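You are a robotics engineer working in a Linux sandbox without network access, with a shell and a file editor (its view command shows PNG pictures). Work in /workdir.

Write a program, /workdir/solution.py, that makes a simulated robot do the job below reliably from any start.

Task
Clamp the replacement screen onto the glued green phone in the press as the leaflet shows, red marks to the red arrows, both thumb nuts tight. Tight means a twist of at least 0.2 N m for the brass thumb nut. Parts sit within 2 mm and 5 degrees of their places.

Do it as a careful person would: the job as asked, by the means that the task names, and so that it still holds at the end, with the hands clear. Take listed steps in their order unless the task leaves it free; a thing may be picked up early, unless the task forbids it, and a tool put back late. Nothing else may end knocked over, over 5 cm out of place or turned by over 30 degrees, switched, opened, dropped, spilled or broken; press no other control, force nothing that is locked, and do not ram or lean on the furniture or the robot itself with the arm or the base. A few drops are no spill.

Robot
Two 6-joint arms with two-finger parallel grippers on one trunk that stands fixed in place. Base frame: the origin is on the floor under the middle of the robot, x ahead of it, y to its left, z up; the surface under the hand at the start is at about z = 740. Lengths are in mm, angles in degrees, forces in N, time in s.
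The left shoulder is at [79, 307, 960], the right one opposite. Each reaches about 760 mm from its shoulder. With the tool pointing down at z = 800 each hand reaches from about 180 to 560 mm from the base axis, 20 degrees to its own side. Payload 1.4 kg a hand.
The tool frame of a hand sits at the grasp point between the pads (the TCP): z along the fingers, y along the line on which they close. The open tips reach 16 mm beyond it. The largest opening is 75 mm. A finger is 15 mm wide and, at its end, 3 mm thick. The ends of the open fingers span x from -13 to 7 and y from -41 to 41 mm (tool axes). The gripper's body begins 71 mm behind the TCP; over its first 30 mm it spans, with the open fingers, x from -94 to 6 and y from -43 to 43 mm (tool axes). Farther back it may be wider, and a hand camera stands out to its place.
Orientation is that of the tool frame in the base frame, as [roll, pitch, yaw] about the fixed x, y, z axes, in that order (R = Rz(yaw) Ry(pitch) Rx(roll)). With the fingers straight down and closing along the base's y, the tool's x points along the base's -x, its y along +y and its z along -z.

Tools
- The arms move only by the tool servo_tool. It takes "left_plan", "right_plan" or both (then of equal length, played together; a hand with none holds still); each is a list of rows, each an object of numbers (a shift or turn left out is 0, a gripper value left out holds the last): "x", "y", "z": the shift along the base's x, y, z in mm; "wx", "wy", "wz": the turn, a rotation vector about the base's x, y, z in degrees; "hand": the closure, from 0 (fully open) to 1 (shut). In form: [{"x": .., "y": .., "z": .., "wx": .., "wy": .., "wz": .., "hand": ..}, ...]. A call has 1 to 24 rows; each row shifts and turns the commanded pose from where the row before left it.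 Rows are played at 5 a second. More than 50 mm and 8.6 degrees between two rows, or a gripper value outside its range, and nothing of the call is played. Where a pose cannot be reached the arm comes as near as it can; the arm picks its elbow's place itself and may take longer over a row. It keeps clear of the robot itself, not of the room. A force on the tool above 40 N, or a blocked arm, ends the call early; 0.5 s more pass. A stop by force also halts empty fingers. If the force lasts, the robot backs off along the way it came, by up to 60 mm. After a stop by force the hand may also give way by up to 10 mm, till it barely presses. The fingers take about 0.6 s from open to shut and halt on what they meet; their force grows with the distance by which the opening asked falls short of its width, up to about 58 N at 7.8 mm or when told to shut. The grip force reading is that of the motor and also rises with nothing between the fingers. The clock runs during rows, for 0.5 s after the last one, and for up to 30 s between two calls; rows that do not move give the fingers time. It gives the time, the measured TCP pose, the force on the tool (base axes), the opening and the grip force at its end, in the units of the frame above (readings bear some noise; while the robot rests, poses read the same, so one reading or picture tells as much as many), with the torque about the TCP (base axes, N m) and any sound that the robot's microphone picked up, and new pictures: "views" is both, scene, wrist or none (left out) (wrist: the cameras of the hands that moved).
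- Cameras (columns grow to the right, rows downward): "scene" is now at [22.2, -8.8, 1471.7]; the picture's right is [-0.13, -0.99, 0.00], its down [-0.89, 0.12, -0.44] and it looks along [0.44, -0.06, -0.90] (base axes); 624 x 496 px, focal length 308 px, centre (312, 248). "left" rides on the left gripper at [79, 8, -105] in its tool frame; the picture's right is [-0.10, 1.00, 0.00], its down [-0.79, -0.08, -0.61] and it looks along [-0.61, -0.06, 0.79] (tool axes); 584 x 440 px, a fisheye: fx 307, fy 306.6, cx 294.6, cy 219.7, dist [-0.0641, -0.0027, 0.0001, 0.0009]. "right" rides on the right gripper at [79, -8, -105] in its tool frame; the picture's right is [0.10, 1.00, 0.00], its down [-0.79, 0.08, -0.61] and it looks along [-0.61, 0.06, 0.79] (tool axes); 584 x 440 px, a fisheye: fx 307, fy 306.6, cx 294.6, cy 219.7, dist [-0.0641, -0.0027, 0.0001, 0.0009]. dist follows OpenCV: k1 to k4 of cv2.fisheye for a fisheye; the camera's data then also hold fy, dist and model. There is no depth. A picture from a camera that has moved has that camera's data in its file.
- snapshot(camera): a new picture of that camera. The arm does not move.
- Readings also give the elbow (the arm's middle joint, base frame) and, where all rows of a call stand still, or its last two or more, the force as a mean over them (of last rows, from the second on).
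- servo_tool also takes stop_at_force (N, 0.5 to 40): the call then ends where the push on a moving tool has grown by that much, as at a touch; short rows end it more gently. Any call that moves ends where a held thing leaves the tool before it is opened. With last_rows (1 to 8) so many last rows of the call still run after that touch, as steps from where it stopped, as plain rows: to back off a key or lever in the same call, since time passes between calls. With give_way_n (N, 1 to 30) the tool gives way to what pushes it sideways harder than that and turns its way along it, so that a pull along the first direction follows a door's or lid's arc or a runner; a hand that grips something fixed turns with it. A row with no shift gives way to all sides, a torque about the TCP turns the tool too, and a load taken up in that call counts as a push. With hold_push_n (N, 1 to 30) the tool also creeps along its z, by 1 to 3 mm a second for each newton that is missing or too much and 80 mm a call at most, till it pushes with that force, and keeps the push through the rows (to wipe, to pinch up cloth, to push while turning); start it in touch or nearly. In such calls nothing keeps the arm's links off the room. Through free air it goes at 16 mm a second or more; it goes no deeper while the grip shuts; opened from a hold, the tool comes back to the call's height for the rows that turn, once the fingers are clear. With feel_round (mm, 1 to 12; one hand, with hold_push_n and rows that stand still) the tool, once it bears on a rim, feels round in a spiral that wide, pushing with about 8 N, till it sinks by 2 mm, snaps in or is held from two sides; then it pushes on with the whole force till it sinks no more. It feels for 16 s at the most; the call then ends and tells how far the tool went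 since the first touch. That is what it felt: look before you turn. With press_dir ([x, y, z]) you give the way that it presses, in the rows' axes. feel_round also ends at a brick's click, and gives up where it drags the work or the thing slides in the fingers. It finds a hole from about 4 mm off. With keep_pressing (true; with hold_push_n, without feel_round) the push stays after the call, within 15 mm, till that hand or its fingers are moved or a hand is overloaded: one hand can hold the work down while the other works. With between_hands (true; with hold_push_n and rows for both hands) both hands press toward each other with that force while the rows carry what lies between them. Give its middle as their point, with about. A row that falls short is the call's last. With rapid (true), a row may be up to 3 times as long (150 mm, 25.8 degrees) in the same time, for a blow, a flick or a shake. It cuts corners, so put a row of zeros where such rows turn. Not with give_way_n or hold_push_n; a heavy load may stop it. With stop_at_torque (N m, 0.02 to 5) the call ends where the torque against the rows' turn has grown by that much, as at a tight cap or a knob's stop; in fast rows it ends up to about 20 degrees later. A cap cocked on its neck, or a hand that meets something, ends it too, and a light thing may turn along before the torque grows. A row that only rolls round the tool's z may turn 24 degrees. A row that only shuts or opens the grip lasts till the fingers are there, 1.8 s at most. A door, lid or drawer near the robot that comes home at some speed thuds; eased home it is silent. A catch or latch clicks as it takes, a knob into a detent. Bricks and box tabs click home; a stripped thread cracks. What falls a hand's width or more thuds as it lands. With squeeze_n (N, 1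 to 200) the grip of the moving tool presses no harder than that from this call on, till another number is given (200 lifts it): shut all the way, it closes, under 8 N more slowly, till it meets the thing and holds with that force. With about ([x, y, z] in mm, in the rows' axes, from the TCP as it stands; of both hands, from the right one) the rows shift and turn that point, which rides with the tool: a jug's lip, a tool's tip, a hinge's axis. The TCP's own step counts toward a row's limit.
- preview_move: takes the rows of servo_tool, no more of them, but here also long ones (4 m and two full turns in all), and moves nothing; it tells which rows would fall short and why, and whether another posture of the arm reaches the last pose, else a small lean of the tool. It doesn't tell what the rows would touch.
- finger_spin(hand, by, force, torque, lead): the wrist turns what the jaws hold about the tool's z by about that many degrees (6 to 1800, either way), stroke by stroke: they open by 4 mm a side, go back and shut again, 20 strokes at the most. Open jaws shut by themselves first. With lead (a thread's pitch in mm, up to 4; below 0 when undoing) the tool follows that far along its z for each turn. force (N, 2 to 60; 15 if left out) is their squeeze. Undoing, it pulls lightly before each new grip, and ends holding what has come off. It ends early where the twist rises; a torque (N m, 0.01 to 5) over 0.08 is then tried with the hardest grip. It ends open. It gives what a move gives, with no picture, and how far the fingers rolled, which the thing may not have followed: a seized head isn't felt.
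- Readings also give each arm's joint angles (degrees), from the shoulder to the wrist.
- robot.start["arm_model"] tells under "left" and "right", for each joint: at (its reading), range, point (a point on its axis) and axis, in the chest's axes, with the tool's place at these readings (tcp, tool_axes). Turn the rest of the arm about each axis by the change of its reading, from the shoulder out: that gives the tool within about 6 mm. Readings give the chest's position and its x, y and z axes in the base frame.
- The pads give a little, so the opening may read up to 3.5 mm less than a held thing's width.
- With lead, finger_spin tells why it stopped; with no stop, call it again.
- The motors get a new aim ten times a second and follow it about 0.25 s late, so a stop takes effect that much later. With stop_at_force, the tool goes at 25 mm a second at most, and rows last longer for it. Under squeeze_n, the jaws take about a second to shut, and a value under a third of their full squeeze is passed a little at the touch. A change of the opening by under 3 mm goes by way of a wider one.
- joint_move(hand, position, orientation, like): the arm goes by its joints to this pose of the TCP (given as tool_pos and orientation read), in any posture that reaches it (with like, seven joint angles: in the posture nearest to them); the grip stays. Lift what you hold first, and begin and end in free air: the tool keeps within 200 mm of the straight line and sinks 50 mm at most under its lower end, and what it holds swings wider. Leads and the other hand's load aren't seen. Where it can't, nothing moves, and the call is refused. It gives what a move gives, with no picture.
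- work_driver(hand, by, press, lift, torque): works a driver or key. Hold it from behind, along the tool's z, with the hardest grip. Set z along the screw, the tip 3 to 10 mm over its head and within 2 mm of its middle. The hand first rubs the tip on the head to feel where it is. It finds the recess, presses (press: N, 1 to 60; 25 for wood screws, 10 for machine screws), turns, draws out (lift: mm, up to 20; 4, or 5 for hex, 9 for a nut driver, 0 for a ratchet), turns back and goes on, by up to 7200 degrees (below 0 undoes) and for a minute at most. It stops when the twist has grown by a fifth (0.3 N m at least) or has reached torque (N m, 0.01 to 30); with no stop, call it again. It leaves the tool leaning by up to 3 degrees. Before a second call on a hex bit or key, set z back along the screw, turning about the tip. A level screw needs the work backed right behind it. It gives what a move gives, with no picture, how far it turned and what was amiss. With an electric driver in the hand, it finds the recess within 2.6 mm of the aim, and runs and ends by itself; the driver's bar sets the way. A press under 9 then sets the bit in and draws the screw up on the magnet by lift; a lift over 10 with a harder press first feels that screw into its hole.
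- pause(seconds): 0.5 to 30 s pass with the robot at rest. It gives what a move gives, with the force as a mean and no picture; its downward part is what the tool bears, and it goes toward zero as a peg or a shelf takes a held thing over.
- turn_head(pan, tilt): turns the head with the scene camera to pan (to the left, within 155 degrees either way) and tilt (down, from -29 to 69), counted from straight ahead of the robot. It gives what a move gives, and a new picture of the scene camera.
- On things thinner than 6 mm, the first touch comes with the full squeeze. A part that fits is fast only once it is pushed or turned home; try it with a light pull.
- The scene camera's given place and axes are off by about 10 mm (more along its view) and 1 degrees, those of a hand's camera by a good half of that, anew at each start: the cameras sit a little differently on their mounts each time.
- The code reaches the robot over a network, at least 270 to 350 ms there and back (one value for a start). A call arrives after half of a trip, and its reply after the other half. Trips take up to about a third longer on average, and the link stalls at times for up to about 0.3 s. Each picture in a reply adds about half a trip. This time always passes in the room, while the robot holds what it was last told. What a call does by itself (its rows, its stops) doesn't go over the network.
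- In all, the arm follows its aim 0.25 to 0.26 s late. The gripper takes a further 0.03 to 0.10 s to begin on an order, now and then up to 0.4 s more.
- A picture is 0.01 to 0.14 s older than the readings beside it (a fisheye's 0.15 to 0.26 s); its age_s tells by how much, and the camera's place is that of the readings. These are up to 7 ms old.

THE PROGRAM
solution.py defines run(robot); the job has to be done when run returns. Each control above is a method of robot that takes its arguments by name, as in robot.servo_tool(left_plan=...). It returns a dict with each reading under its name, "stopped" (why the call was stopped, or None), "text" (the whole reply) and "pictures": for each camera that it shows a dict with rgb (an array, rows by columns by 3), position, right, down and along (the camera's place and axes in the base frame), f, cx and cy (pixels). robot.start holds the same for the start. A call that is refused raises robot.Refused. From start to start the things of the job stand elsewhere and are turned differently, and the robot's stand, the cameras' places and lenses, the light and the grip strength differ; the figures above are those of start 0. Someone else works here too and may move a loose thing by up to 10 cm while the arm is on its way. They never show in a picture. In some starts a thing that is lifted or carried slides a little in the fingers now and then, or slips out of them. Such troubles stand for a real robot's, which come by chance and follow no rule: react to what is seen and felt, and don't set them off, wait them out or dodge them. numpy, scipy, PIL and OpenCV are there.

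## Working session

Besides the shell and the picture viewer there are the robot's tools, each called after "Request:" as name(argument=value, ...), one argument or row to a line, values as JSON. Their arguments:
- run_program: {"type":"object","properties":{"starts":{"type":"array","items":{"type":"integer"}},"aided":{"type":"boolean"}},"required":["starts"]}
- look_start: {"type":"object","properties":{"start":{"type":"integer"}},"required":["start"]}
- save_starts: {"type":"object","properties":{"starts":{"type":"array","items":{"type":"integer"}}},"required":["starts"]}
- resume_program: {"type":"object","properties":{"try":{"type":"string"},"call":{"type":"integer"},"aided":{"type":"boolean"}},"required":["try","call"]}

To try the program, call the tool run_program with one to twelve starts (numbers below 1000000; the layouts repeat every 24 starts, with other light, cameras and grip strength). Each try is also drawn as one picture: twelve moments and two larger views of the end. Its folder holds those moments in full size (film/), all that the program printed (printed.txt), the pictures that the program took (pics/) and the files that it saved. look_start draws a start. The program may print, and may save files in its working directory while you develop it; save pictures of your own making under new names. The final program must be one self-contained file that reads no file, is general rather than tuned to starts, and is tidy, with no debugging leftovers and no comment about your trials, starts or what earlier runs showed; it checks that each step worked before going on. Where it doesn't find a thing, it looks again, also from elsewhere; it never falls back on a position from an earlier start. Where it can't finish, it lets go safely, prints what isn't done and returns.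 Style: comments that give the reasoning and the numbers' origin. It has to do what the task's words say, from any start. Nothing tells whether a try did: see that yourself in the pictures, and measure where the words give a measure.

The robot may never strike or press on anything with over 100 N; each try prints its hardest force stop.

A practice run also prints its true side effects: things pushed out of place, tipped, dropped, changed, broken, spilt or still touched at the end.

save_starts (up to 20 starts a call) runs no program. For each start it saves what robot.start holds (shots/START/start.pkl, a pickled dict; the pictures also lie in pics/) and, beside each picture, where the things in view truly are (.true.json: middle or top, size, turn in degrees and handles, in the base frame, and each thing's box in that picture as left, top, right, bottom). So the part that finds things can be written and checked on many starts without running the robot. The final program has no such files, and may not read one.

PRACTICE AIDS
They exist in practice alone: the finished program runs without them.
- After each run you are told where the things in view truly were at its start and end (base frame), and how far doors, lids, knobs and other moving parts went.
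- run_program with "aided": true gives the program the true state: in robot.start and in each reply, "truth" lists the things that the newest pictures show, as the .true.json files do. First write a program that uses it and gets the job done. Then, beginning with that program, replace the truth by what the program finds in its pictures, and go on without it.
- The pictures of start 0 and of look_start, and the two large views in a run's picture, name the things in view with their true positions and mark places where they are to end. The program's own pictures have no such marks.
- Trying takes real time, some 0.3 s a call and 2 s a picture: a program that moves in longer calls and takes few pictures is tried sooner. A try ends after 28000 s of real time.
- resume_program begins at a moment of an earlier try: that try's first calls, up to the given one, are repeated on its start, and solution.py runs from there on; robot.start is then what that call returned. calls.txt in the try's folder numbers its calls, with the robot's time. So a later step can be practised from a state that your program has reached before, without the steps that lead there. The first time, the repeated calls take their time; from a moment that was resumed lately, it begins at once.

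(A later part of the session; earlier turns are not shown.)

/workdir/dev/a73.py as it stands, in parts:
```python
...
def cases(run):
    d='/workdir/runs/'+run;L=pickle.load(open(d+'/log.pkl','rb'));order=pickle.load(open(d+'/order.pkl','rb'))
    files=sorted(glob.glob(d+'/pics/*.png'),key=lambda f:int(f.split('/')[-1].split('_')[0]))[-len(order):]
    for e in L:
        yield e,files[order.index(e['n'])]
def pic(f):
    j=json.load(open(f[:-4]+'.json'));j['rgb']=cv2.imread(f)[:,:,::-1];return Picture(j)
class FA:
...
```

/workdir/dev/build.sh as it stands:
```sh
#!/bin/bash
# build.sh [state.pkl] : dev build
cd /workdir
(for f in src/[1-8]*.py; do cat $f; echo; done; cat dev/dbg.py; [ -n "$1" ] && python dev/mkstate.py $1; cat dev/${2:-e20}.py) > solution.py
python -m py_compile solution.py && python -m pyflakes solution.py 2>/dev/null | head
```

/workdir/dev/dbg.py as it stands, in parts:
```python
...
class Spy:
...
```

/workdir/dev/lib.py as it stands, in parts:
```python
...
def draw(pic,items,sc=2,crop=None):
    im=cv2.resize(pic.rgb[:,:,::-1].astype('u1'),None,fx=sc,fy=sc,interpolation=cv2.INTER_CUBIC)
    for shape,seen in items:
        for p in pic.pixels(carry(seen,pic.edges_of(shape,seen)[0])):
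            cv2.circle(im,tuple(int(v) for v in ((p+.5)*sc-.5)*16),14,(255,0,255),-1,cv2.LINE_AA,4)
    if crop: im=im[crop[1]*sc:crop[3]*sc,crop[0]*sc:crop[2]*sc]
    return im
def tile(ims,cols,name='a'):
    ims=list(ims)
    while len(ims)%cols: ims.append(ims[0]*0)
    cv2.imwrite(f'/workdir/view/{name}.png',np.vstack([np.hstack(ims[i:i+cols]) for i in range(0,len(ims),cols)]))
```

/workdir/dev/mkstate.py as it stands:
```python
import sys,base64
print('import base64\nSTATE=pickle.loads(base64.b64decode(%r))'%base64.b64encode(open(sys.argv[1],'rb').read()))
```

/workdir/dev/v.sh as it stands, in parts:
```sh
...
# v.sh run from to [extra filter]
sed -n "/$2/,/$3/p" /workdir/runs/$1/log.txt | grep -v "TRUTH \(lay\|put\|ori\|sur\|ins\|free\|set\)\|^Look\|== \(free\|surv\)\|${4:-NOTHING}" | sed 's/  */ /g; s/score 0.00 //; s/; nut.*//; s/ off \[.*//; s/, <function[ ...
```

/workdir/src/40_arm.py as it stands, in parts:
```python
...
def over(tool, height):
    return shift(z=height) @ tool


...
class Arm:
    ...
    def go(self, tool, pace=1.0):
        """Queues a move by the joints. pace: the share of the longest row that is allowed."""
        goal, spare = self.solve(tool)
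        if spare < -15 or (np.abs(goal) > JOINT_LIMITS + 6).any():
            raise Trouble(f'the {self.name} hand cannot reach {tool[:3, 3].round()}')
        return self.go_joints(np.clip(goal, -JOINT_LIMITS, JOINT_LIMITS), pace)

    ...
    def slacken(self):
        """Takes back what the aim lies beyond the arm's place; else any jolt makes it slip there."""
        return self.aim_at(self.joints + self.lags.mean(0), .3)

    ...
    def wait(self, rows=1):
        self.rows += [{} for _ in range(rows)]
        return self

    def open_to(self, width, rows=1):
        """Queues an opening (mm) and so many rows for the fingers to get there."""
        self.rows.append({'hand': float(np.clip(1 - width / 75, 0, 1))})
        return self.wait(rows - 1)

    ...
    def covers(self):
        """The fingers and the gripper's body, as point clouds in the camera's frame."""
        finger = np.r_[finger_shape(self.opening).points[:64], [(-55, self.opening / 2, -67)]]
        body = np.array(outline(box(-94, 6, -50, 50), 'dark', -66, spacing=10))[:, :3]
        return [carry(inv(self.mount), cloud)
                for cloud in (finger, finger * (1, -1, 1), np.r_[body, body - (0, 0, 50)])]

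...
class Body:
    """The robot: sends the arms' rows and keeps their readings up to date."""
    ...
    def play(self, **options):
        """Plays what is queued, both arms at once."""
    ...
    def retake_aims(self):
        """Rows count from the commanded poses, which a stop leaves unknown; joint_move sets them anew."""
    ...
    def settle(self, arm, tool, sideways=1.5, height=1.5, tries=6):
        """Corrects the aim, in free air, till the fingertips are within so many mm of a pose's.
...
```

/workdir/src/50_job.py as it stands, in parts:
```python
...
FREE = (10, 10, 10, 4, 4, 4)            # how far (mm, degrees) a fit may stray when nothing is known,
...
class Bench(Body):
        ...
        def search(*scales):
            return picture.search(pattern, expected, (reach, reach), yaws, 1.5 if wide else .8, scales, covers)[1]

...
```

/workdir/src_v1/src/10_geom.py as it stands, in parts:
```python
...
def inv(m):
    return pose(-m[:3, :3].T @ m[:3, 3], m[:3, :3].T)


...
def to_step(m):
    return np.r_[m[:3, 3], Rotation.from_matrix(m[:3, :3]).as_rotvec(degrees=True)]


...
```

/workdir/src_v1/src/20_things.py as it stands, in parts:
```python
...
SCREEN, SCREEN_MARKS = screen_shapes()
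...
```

View /workdir/view/t.png

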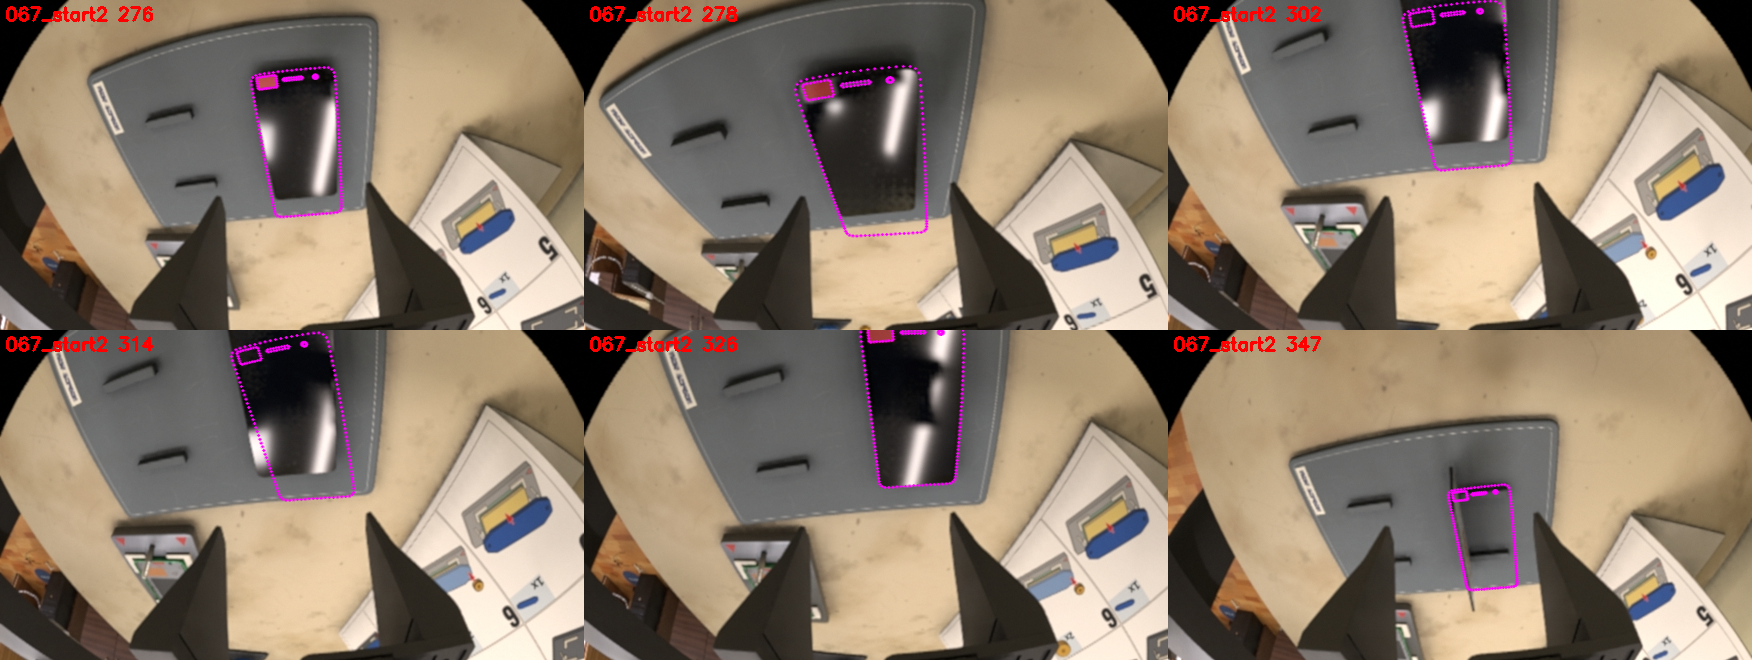

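```bash
cd /workdir && cat dev/lib.py | head -60; cat > dev/a76.py <<'E'
import sys;sys.path.insert(0,'/workdir/dev')
from a73 import *
r,n=sys.argv[1].split(':')
e,f=[(e,f) for e,f in cases(r) if e['n']==int(n)][0]
p=pic(f);arm=FA(e);covers=arm.covers();expected=inv(arm.camera)@e['guess']
ims=[]
for sc in ((1,),(.92,.96),(1.04,1.08,1.14)):
    s,seen=p.search(SCREEN,expected,(45,45),np.arange(-12,13,3),1.5,sc,covers)
    print(sc,s,to_step(inv(expected)@seen).round(1))
    ims.append(draw(p,[(SCREEN,seen)],1)[:330])
    for reaches in [(5,4,3,2,2),(10,7,5,4,3,2,2)]:
        fit=p.fit(SCREEN,seen,seen,np.diag(np.square(FREE)),covers,reaches)
        print('  ',fit.hits,fit.share,to_step(inv(expected)@fit.seen).round(1))
        ims.append(draw(p,[(SCREEN,fit.seen)],1)[:330])
tile(ims,3,'t')
E
python dev/a76.py 067_start2:276
```

```text
import glob,pickle,json,sys
for f in sorted(glob.glob('/workdir/src/[1-8]*.py')): exec(compile(open(f).read(),f,'exec'))
from kin import truth
np.set_printoptions(precision=2,suppress=True,linewidth=170)
PRESSXY={0:(465,-20),1:(565,-20),2:(465,-120),3:(515,30),4:(565,30),5:(515,30),6:(515,80),7:(465,30),8:(515,-120),9:(615,-120),10:(465,-120),11:(515,-70),12:(515,30),13:(515,80),14:(515,-20),15:(515,-70),16:(515,-20),17:(515,-120),18:(515,-20),19:(515,30),20:(515,30),21:(515,-70),22:(515,-70),23:(565,30)}
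def draw(pic,items,sc=2,crop=None):
    im=cv2.resize(pic.rgb[:,:,::-1].astype('u1'),None,fx=sc,fy=sc,interpolation=cv2.INTER_CUBIC)
    for shape,seen in items:
        for p in pic.pixels(carry(seen,pic.edges_of(shape,seen)[0])):
            cv2.circle(im,tuple(int(v) for v in ((p+.5)*sc-.5)*16),14,(255,0,255),-1,cv2.LINE_AA,4)
    if crop: im=im[crop[1]*sc:crop[3]*sc,crop[0]*sc:crop[2]*sc]
    return im
def tile(ims,cols,name='a'):
    ims=list(ims)
    while len(ims)%cols: ims.append(ims[0]*0)
    cv2.imwrite(f'/workdir/view/{name}.png',np.vstack([np.hstack(ims[i:i+cols]) for i in range(0,len(ims),cols)]))
(1,) 0.7972155213356018 [-3. -3.  0. -0.  0. -9.]
   78.88153728370781 0.5306263268036616 [ -6.5  -3.2   6.1 -17.3   3.6 -10. ]
   79.87205243117114 0.537574457880642 [ -6.5  -3.2   6.2 -17.3   3.7 -10. ]
(0.92, 0.96) 0.7822042107582092 [ 1.  -3.5 -7.8 -0.   0.  -9. ]
   79.49279160029315 0.5314905081583696 [ -5.8  -3.3   5.1 -16.8   3.2 -10. ]
   78.90769690993832 0.5293453551308558 [ -6.2  -3.2   5.7 -17.1   3.5 -10. ]
(1.04, 1.08, 1.14) 0.7499581575393677 [-11.4   7.7  23.    0.    0.    0. ]
   89.14845338931123 0.548416020621956 [-8.9  9.  19.6  1.7 -4.9  1. ]
   99.15049565558093 0.5961254684707273 [ -3.1   6.3   9.4   1.3 -10.4   0.5]
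```

View /workdir/view/t.png

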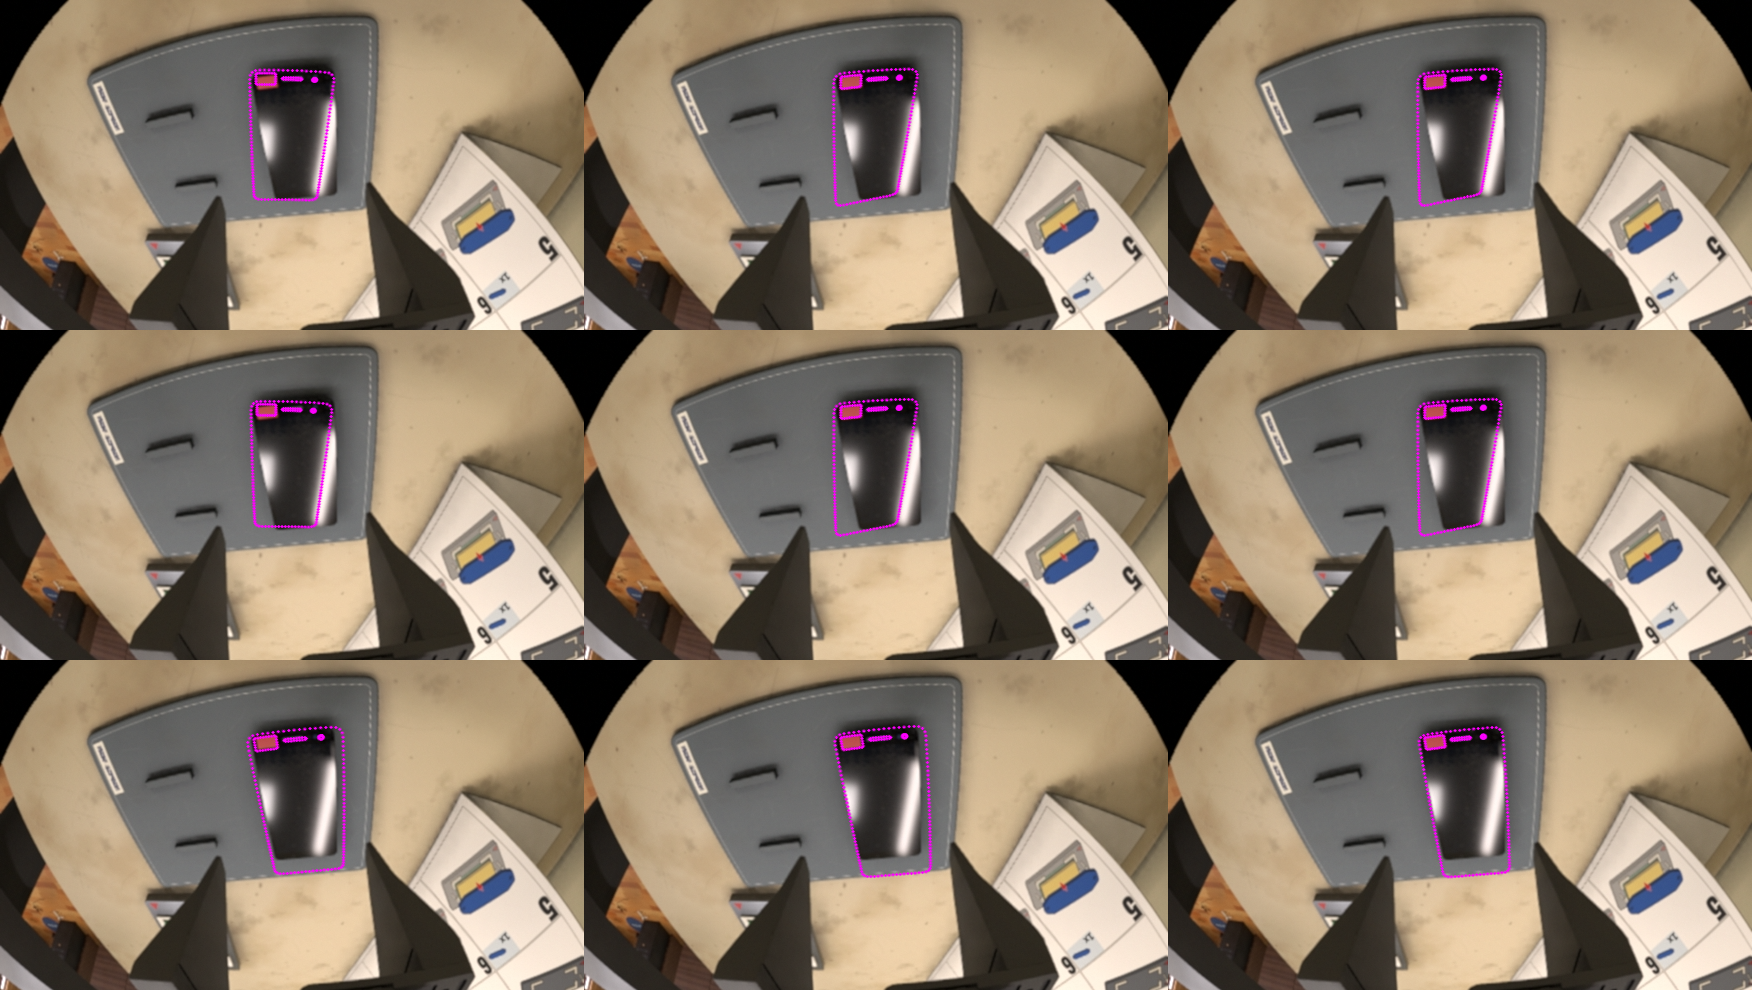

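```bash
cd /workdir && sed -n '108,150p' runs/067_start118/log.txt | sed 's/  */ /g; s/score 0.00 //; s/; pad.*//' | cut -c1-200; sed -n '93,100p;114,119p' runs/067_start118/calls.txt | cut -c1-700; cat dev/dbg.py | head -80
```

```text
 TRUTH lay phone 465,-15,758 -87 t0; screen 586,280,754 -54 t0
== lay ['screen'] call 87 t 177.2
== pick_part ['left', 'screen', <function Job.lay.<locals>.grip at 0x7fde6f703c40>] call 90 t 181.4
 see#92 l screen share 0.92 hits 149 at [594.13 288.39 754.68 0.68 0.05 -53.47] vs guess [-2.72 -1.7 -0.32 0.56 0.35 1.53] off [-0.57 -0.06 0.3 -0.28 -3.47 -3.19]
 see#94 l screen share 0.95 hits 148 at [594.51 287.54 755.58 0.06 0.25 -53.43] vs guess [ 0.58 0.06 0.62 -0.06 0.24 0.03] off [-0.55 -0.1 0.32 -0.27 -3.34 -3.21]
 nudge [ 1.18 -0.06 6.91 0.11 -0.39 0.14] [-1.77 68.54 44.02 58.04 11.39 53.6 ] [-0.12 0.78 0.18 -0.2 -0.35 -0.38] -0.68
 nudge [-0.8 -0.17 -3.74 0.19 -0.02 0.01] [-1.84 68.85 45.59 56.86 11.31 53.8 ] [-0.04 0.47 0.14 -0.16 -0.28 0.34] -0.23
 nudge [-0.09 0.03 0.77 0.19 -0.13 0.03] [-1.8 68.75 44.86 57.49 11.3 53.8 ] [-0.08 0.57 -0.29 0.22 -0.27 0.34] -0.23
 settle in 3 calls, to call 97 [-0.18 0.06 0.69 0.34 -0.24 0.06]
shut screen 0.0 [-0.87 0.6 0.83] 
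 TRUTH pick_part phone 465,-15,758 -87 t0; screen 611,297,754 -55 t0
 TRUTH lay phone 465,-15,758 -87 t0; screen 611,297,754 -55 t0
TROUBLE call 98 the fingers shut to 0 mm, not on the screen | work lay pick_part grasp
Looking again, since the fingers shut to 0 mm, not on the screen.
== free_hands [] call 98 t 199.9
 TRUTH free_hands phone 465,-15,758 -87 t0; screen 610,297,752 -55 t11
== orient [] call 100 t 206.8
== survey [] call 100 t 206.8
 TRUTH survey phone 465,-15,758 -87 t0; screen 610,297,752 -55 t11
 see#103 l press share 0.84 hits 169 at [472.79 -12.51 752.45 0.15 0.34 -86.49] vs guess [ 7.91 2.17 -2.05 -0.12 0.32 0.51] off [-0.52 -0.09 0.39 -0.37 -3.28 -3.19]
 see#103 l press share 0.83 hits 167 at [470.38 -4.88 754.16 0.07 -0.02 -86.53] vs guess [ 0.16 0.16 -0.34 0.05 0.03 -0.03] off [-0.51 -0.19 0.25 -0.35 -3.15 -3.17]
 see#104 r press share 0.83 hits 168 at [477.68 -12. 753.1 0.29 0.13 -87.77] vs guess [ 7.7 7.01 -1.4 0.11 0.27 -1.23] off [ 0.09 -0.04 0.06 -1.28 3.08 1.55]
 see#104 r press share 0.82 hits 167 at [470.51 -4.32 753.87 0.18 0.26 -86.74] vs guess [-0.39 0.32 -0.63 -0.05 0.28 -0. ] off [ 0.01 -0.09 0.02 -1.18 2.97 0.44]
 TRUTH orient phone 465,-15,758 -87 t0; screen 610,297,752 -55 t11
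== lay ['screen'] call 104 t 219.9
== pick_part ['left', 'screen', <function Job.lay.<locals>.grip at 0x7fde5afbf420>] call 107 t 228.1
 TRUTH pick_part phone 465,-15,758 -87 t0; screen 610,297,752 -55 t11
== put_back ['left', 'screen'] call 107 t 228.1
 see#109 l grey board share 0.99 hits 102 at [550.08 265.48 745.93 0.08 0.13 -53.63] vs guess [-2.42 2.37 -0.07 0.01 0.15 0.37] off [-0.51 -0.2 0.23 -0.33 -3.13 -3.16]
== pick_part ['left', 'screen', <function Job.put_back.<locals>.grip at 0x7fde6f703c40>] call 109 t 231.2
 see#111 l screen share 0.90 hits 80 at [626.81 297.13 754.02 -1.38 -1.61 -54.35] vs guess [16.68 5.52 -0.98 -0.45 -1.99 1.64] off [-0.51 -0.2 0.23 -0.33 -3.13 -3.16]
 see#113 l screen share 0.67 hits 57 at [614.95 310.76 756. -0.77 -1.46 -53.06] vs guess [-15.39 -2.04 1. -0.01 -1.59 1.18] off [-0.53 -0.38 0.26 -0. -3.7 -3.1 ]
 nudge [ 0.9 1.95 1.52 0.01 -0.1 0.32] [ 2.2 68.56 44.67 45.96 29.7 52.7 ] [-0.37 1.14 -0.87 0.72 -0.28 0.49] -0.17
 nudge [-0.24 -0.94 0.28 -0.12 -0.02 -0.34] [ 2.11 69.1 44.18 46.39 30.4 53.09] [-0.28 0.94 -0.38 0.29 0.3 0.33] 0.2
 settle in 2 calls, to call 115 [-0.24 -0.94 0.56 -0.49 -0.09 -0.34]
 nudge [ 0.01 -0.88 1.35 -0.09 0.08 -0.02] [ 1.89 70.4 44.57 44.76 29.91 52.69] [-0.15 0.79 0.88 -0.83 -0.49 -0.21] 0.22
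 nudge [-0.42 -0.56 0.02 0. 0.15 -0.08] [ 1.92 70.41 44.76 44.76 29.8 52.89] [-0.17 0.78 0.69 0.47 -1.05 0.38] 0.15
 settle in 2 calls, to call 117 [-0.84 -1.11 0.02 0.01 0.27 -0.16]
shut screen 0.0 [46.16 0.98 1.34] 
 TRUTH pick_part phone 465,-15,758 -87 t0; screen 623,311,750 -42 t7
 TRUTH put_back phone 465,-15,758 -87 t0; screen 623,311,750 -42 t7
 TRUTH lay phone 465,-15,758 -87 t0; screen 623,311,750 -42 t7
TROUBLE call 118 the fingers shut to 0 mm, not on the screen | work lay put_back pick_part grasp
93 187.9 s servo_tool
94 188.3 s snapshot
95 191.0 s servo_tool
96 192.6 s servo_tool
97 193.9 s servo_tool
98 199.9 s servo_tool
99 202.1 s servo_tool
100 206.8 s servo_tool
114 241.8 s servo_tool
115 243.1 s servo_tool
116 245.0 s servo_tool
117 246.3 s servo_tool
118 251.9 s servo_tool
119 254.1 s servo_tool
# ---- development hooks
import pickle
np.set_printoptions(precision=2,suppress=True,linewidth=170)
_ORDER=[];_LOG=[];_N=[0]
def _note(self,arm,picture,shape,guess,fit,score):
    print(f'  see#{picture.n} {arm.name[0]} {shape.name} score {score:.2f} share {fit.share:.2f} hits {fit.hits:.0f} at',to_step(arm.camera@fit.seen),'vs guess',to_step(inv(guess)@arm.camera@fit.seen),'off',arm.offsets)
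    _LOG.append(dict(n=picture.n,arm=arm.name,shape=shape.name,seen=fit.seen,info=fit.information,joints=arm.joints,mount=arm.mount,opening=arm.opening,guess=guess,camera=arm.camera,share=fit.share))
    pickle.dump(_LOG,open('log.pkl','wb'))
Job.note=_note
_pic=Body.picture
def _picture(self,camera):
    p=_pic(self,camera);p.n=_N[0];return p
Body.picture=_picture
class Spy:
    def __init__(s,r):
        s._r=r;s.last={};s.start=r.start;s.Refused=r.Refused
        if not {'left','right'}<=set(r.start.get('pictures') or {}):
            s.start=s.pause(seconds=.5);s.start['pictures']={c:s.snapshot(camera=c)['pictures'][c] for c in ('left','right')}
    def __getattr__(s,k):
        f=getattr(s._r,k)
        def g(**kw):
            _N[0]+=1;r=f(**kw);s.last={**getattr(s,'last',{}),**r}
            if r.get('pictures'): _ORDER.extend([_N[0]]*len(r['pictures']));pickle.dump(_ORDER,open('order.pkl','wb'))
            extra=[l for l in r.get('text','').split('\n') if l and not l.startswith(('left_','right_','clock','chest','head pan')) and 'joints allow' not in l]
            if k!='snapshot' and (extra or r.get('stopped')): print(f'  !call {_N[0]} {k}',r.get('stopped'),extra)
            return r
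        return g
_settle=Body.settle
def _st(self,arm,tool,*a,**k):
    n=_N[0];ok=_settle(self,arm,tool,*a,**k)
    print(f'  settle in {_N[0]-n} calls, to call {_N[0]}',np.r_[arm.tips[:3,3]-carry(tool,FINGERTIP),to_step(arm.tool@inv(tool))[3:]])
    return ok
Body.settle=_st
_nudge=Body.nudge
def _nd(self,arm,error):
    if error.__qualname__.startswith('Body'): print('    nudge',error(arm.joints),arm.joints,arm.aim-arm.joints,round(arm.droop,2))
    return _nudge(self,arm,error)
Body.nudge=_nd
def tr(j,tag=''):
    T=j.robot.last.get('truth') or []
    if T: print('  TRUTH',tag,'; '.join('%s %s %d t%d'%(t['name'].split()[-1] if 'board' not in t['name'] else t['name'][:5],','.join('%d'%v for v in t['centre']),t['yaw'],t['tilt']) for t in T if 'leaflet' not in t['name']))
def save(j,name):
    pickle.dump(dict(arms=[(a.belief,a.doubt,a.mount,a.anchor) for a in j.arms],places={k.name:v for k,v in j.places.items()},stack={k.name:v for k,v in j.stack.items()},homes={k.name:v for k,v in j.homes.items()},fumbled=j.fumbled,nuts=j.nuts,on_stud={a.name:v for a,v in j.on_stud.items()},friction={a.name:v for a,v in j.friction.items()},clamped=j.clamped,loads=[(a.load and a.load.name,a.held,a.taken_at) for a in j.arms]),open(name+'.pkl','wb'))
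def restore(j,S):
    SH={v.name:v for v in globals().values() if isinstance(v,Shape)}
    for a,s in zip(j.arms,S['arms']): a.belief,a.doubt,a.mount,a.anchor=s
    j.retake_aims();j.tuned=True;j.fumbled=S.get('fumbled',1);S.setdefault('homes',{'press':S.get('home')})
    for k in ('places','stack','homes'): setattr(j,k,{SH[n]:v for n,v in S[k].items()})
    j.friction.update({getattr(j,n):v for n,v in S.get('friction',{}).items()});j.clamped=S.get('clamped',False)
    for a,s in zip(j.arms,S.get('loads',[])): a.load,a.held,a.taken_at=SH.get(s[0]),s[1],s[2]
    j.nuts=S['nuts'];j.on_stud={getattr(j,n):S['on_stud'][n] for n in S['on_stud']}
def _wrap(name):
    f=getattr(Job,name)
    def g(self,*a,**k):
        print('==',name,[getattr(x,'name',None) or (x[:3,3].round().tolist() if hasattr(x,'shape') and x.shape==(4,4) else x) for x in a],'call',_N[0],'t',getattr(self.robot,'last',{}).get('clock'))
        if name in ('lay','put_nut_on','clamp','tidy_up','free_hands') and self.tuned: save(self,'s%d'%_N[0])
        try: return f(self,*a,**k)
        finally: tr(self,name)
    setattr(Job,name,g)
for _k in ('orient','survey','slide_press','slide_board','shelve_nut','pick_nut','pick_part','place_part','inspect','put_nut_on','spin_nut','tighten_nut','tidy_up','set_down','put_back','lay','clamp','free_hands','tip_nut_over','hub_is_up','turn_nut_over'): _wrap(_k)
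def logged(body):
    def run(robot):
        import sys,traceback
        out=sys.stdout;sys.stdout=open('log.txt','w',buffering=1);msg='ok'
        try: body(Spy(robot))
        except Exception as e: traceback.print_exc(file=sys.stdout);msg='FAIL '+repr(e)[:200]
        sys.stdout=out;print(msg)
    return run
```

```bash
cd /workdir && cat > dev/e35.py <<'E'
def run(robot):
    r=Spy(robot);b=Body(r);a=b.left
    a.aim=a.joints+np.array([-0.08,0.57,-0.29,0.22,-0.27,0.34]);a.droop=-.17
    def show(t): print(t,r.last['left_tool_pos'],r.last['left_joint angles'],a.force,a.opening,r.last['left_grip_force'])
    show('start')
    a.slacken().wait(2);b.play();show('slack')
    for w in (68,61,57,53,45,30):
        a.open_to(w,3);b.play(squeeze_n=20);show(w)
        if w in (57,45):
            s=r.snapshot(camera='left');print([(t['name'],t['centre'],t['yaw'],t['tilt']) for t in s.get('truth',[]) if 'screen' in t['name']])
E
bash dev/build.sh "" e35
```

```text
(no output)
```

Request:
resume_program(
  try="067_start118",
  call=97,
  aided=true,
)

```text
start 118: the program ran to its end; ended at 209 s after 12 calls; force stops 0; side effects: sp screen is still touched; picture: runs/069_start118/film.png
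truly, at the start (base frame, mm): glued green phone middle [508.0, 224.0, 757.0], turned -54.0 degrees; replacement screen middle [586.0, 280.0, 754.0], turned -54.0 degrees; yellow rubber pad middle [481.0, -397.0, 756.0], turned -76.0 degrees; blue pressure plate middle [566.0, -375.0, 757.0], turned -76.0 degrees; brass thumb nut middle [351.0, -155.0, 747.0], turned 156.0 degrees; brass thumb nut middle [380.0, -214.0, 747.0], turned 150.0 degrees; black press board middle [485.0, -396.0, 747.0], turned -76.0 degrees; grey screen board middle [546.0, 251.0, 746.0], turned -54.0 degrees
truly, at the end (base frame, mm): glued green phone middle [465.0, -15.0, 758.0], turned -87.0 degrees; replacement screen middle [599.0, 290.0, 754.0], turned -54.0 degrees; yellow rubber pad middle [481.0, -397.0, 756.0], turned -76.0 degrees; blue pressure plate middle [566.0, -375.0, 757.0], turned -76.0 degrees; brass thumb nut middle [351.0, -155.0, 747.0], turned 156.0 degrees; brass thumb nut middle [380.0, -214.0, 747.0], turned 150.0 degrees; grey screen board middle [546.0, 251.0, 746.0], turned -54.0 degrees; black press board middle [485.0, -396.0, 747.0], turned -76.0 degrees; screen press base middle [465.0, -15.0, 765.0], turned -87.0 degrees; blue stock carton middle [850.0, 520.0, 777.0], turned -87.0 degrees
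start [586.4, 285.7, 767.5] [1.8, 68.7, 0.0, 45.0, 57.4, 78.7, -53.8] [-4.2 -0.1 -0.2] 74.5 0.0
slack [588.2, 285.7, 771.4] [1.8, 68.6, 0.0, 44.2, 57.9, 78.6, -53.8] [ 4.1  0.5 -0.2] 74.5 0.0
68 [588.1, 286.3, 771.1] [1.7, 68.6, 0.0, 44.2, 57.9, 78.6, -53.8] [0.9 0.8 0.2] 67.3 0.1
61 [588.1, 286.1, 771.1] [1.7, 68.6, 0.0, 44.2, 57.9, 78.6, -53.8] [1.1 0.1 0.5] 60.7 0.0
57 [588.1, 286.3, 771.1] [1.7, 68.6, 0.0, 44.3, 57.9, 78.6, -53.8] [-0.3  0.8 -0.2] 56.5 0.1
[('replacement screen', [589.0, 283.0, 754.0], -54.0, 0), ('grey screen board', [546.0, 251.0, 746.0], -54.0, 0), ('screen press base', [465.0, -15.0, 765.0], -87.0, 0)]
53 [588.1, 286.3, 771.1] [1.7, 68.6, 0.0, 44.3, 57.9, 78.6, -53.8] [-0.1 -0.1 -0.4] 52.6 0.0
45 [588.0, 286.3, 771.1] [1.7, 68.6, 0.0, 44.3, 57.9, 78.6, -53.8] [-0.4  0.   0.4] 45.0 0.1
[('replacement screen', [593.0, 285.0, 754.0], -54.0, 0), ('grey screen board', [546.0, 251.0, 746.0], -54.0, 0), ('screen press base', [465.0, -15.0, 765.0], -87.0, 0)]
30 [588.1, 286.1, 771.4] [1.7, 68.6, 0.0, 44.3, 57.9, 78.6, -53.8] [1.2 0.4 0.6] 31.3 0.1
```

```bash
cd /workdir && cat > dev/e35.py <<'E'
def run(robot):
    Body.nudge=_nudge;Body.settle=_settle
    r=Spy(robot);b=Body(r);a=b.left
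    a.aim=a.joints+np.array([-0.08,0.57,-0.29,0.22,-0.27,0.34]);a.droop=-.17
    T=a.tool
    def show(t): print(t,_N[0],(a.tool-T)[:3,3],np.array(r.last['left_joint angles'])[[1,3,4]],(a.aim-a.joints)[1:4],a.force,round(a.droop,2))
    for k in range(4):
        for i in range(3):
            b.settle(a,T,2,.9,12);show('settled')
            a.slacken().wait();b.play();show('  slack')
        print()
        a.go(over(T,14),.5).wait();b.play()
        if k==1: b.retake_aims()
        a.go(T,.15).wait()
E
bash dev/build.sh "" e35
```

```text
(no output)
```

Request:
resume_program(
  try="067_start118",
  call=97,
  aided=true,
)

```text
start 118: the program ran to its end; ended at 268 s after 58 calls; force stops 0; side effects: none; picture: runs/070_start118/film.png
truly, at the start (base frame, mm): glued green phone middle [508.0, 224.0, 757.0], turned -54.0 degrees; replacement screen middle [586.0, 280.0, 754.0], turned -54.0 degrees; yellow rubber pad middle [481.0, -397.0, 756.0], turned -76.0 degrees; blue pressure plate middle [566.0, -375.0, 757.0], turned -76.0 degrees; brass thumb nut middle [351.0, -155.0, 747.0], turned 156.0 degrees; brass thumb nut middle [380.0, -214.0, 747.0], turned 150.0 degrees; black press board middle [485.0, -396.0, 747.0], turned -76.0 degrees; grey screen board middle [546.0, 251.0, 746.0], turned -54.0 degrees
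truly, at the end (base frame, mm): glued green phone middle [465.0, -15.0, 758.0], turned -87.0 degrees; replacement screen middle [586.0, 280.0, 754.0], turned -54.0 degrees; yellow rubber pad middle [481.0, -397.0, 756.0], turned -76.0 degrees; blue pressure plate middle [566.0, -375.0, 757.0], turned -76.0 degrees; brass thumb nut middle [351.0, -155.0, 747.0], turned 156.0 degrees; brass thumb nut middle [380.0, -214.0, 747.0], turned 150.0 degrees; grey screen board middle [546.0, 251.0, 746.0], turned -54.0 degrees; black press board middle [485.0, -396.0, 747.0], turned -76.0 degrees; screen press base middle [465.0, -15.0, 765.0], turned -87.0 degrees; blue stock carton middle [850.0, 520.0, 777.0], turned -87.0 degrees
settled 3 [0. 0. 0.] [68.7 45.  57.4] [ 0.57 -0.29  0.22] [-4.2 -0.1 -0.2] -0.15
  slack 4 [0.19 0.41 1.76] [68.7 44.6 57.8] [-0.16  0.11 -0.19] [-3.6  0.5 -0.1] -0.15
settled 6 [-0.69  0.52  0.35] [68.6 45.  57.5] [-0.03  0.42 -0.68] [1.3 0.2 0.7] -0.7
  slack 7 [-0.72  1.71  1.45] [68.5 44.9 57.6] [-0.8   0.13 -0.21] [ 7.4  0.6 -0.7] -0.7
settled 9 [ 0.52 -0.4  -0.69] [68.5 45.6 56.8] [-1.   -0.28 -0.27] [ 1.4 -0.6 -0.6] -0.05
  slack 10 [0.23 0.31 0.48] [68.5 45.2 57.2] [-0.12  0.08 -0.25] [-3.4  0.2  0.6] -0.05

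settled 14 [-1.44  0.   -0.61] [68.8 44.9 57.7] [ 0.59 -0.22  0.01] [-8.5  1.1  1.7] -0.06
  slack 15 [-1.38  0.39 -1.08] [68.7 45.2 57.4] [-0.27 -0.02  0.08] [ 1.6  0.1 -0.5] -0.06
settled 18 [-1.24  0.68 -0.85] [68.4 45.7 57.2] [-0.14 -0.36  0.14] [-2.6  0.5 -0.4] 0.7
  slack 19 [-1.43  0.59 -1.26] [68.5 45.7 57.1] [ 0.53 -0.07  0.06] [ 0.1 -0.7  0.3] 0.7
settled 23 [0.13 0.21 0.06] [68.9 44.5 57.7] [ 0.44  0.4  -0.32] [ 2.   0.2 -0.2] -0.25
  slack 24 [0.37 0.52 1.05] [68.9 44.3 57.8] [-0.37  0.14 -0.13] [ 2.2  0.3 -0.3] -0.25

settled 29 [0.48 0.21 0.68] [68.2 45.8 56.7] [ 1.01  0.34 -0.53] [ 1.3 -0.2  0.9] 0.21
  slack 30 [0.62 0.11 0.98] [68.2 45.8 56.7] [ 0.05  0.06 -0.03] [-0.1  0.6 -0.4] 0.21
settled 31 [-0.84  0.2  -0.5 ] [68.2 46.1 56.7] [-0.02  0.31 -0.09] [ 1.7 -0.9  0.1] -0.55
  slack 32 [-1.74  0.21  0.96] [68.2 45.7 57.3] [-0.6   0.11 -0.43] [-2.7 -1.   1.3] -0.55
settled 40 [-0.69  0.09 -0.58] [67.9 46.7 56.2] [-0.53 -0.29  0.24] [-1.4 -0.1 -0.2] -0.7
  slack 41 [ 0.85 -0.19  2.27] [67.8 46.2 56.4] [-0.59  0.09  0.05] [-1.  -0.2 -1.4] -0.7

settled 53 [-0.83  0.29 -0.37] [68.1 46.2 56.7] [ 0.5  -0.32  0.2 ] [-3.9  0.9 -0.5] -0.19
  slack 54 [ 0.56 -0.5   1.41] [68.  46.  56.7] [-0.16  0.01  0.17] [ 6.8 -0.5 -1.9] -0.19
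settled 55 [-0.78  0.7  -0.01] [68.1 46.2 56.7] [-0.17  0.32 -0.46] [ 2.5 -0.1  0.7] -0.7
  slack 56 [-1.62  0.4   0.19] [68.1 46.1 56.9] [-0.86  0.05 -0.24] [-1.2 -0.1 -0.9] -0.7
settled 56 [-1.62  0.4   0.19] [68.1 46.1 56.9] [-0.86  0.05 -0.24] [-1.2 -0.1 -0.9] -0.7
  slack 57 [-0.89  0.2   0.01] [68.  46.3 56.6] [-0.89  0.    0.2 ] [ 3.8  0.3 -0.1] -0.7
```

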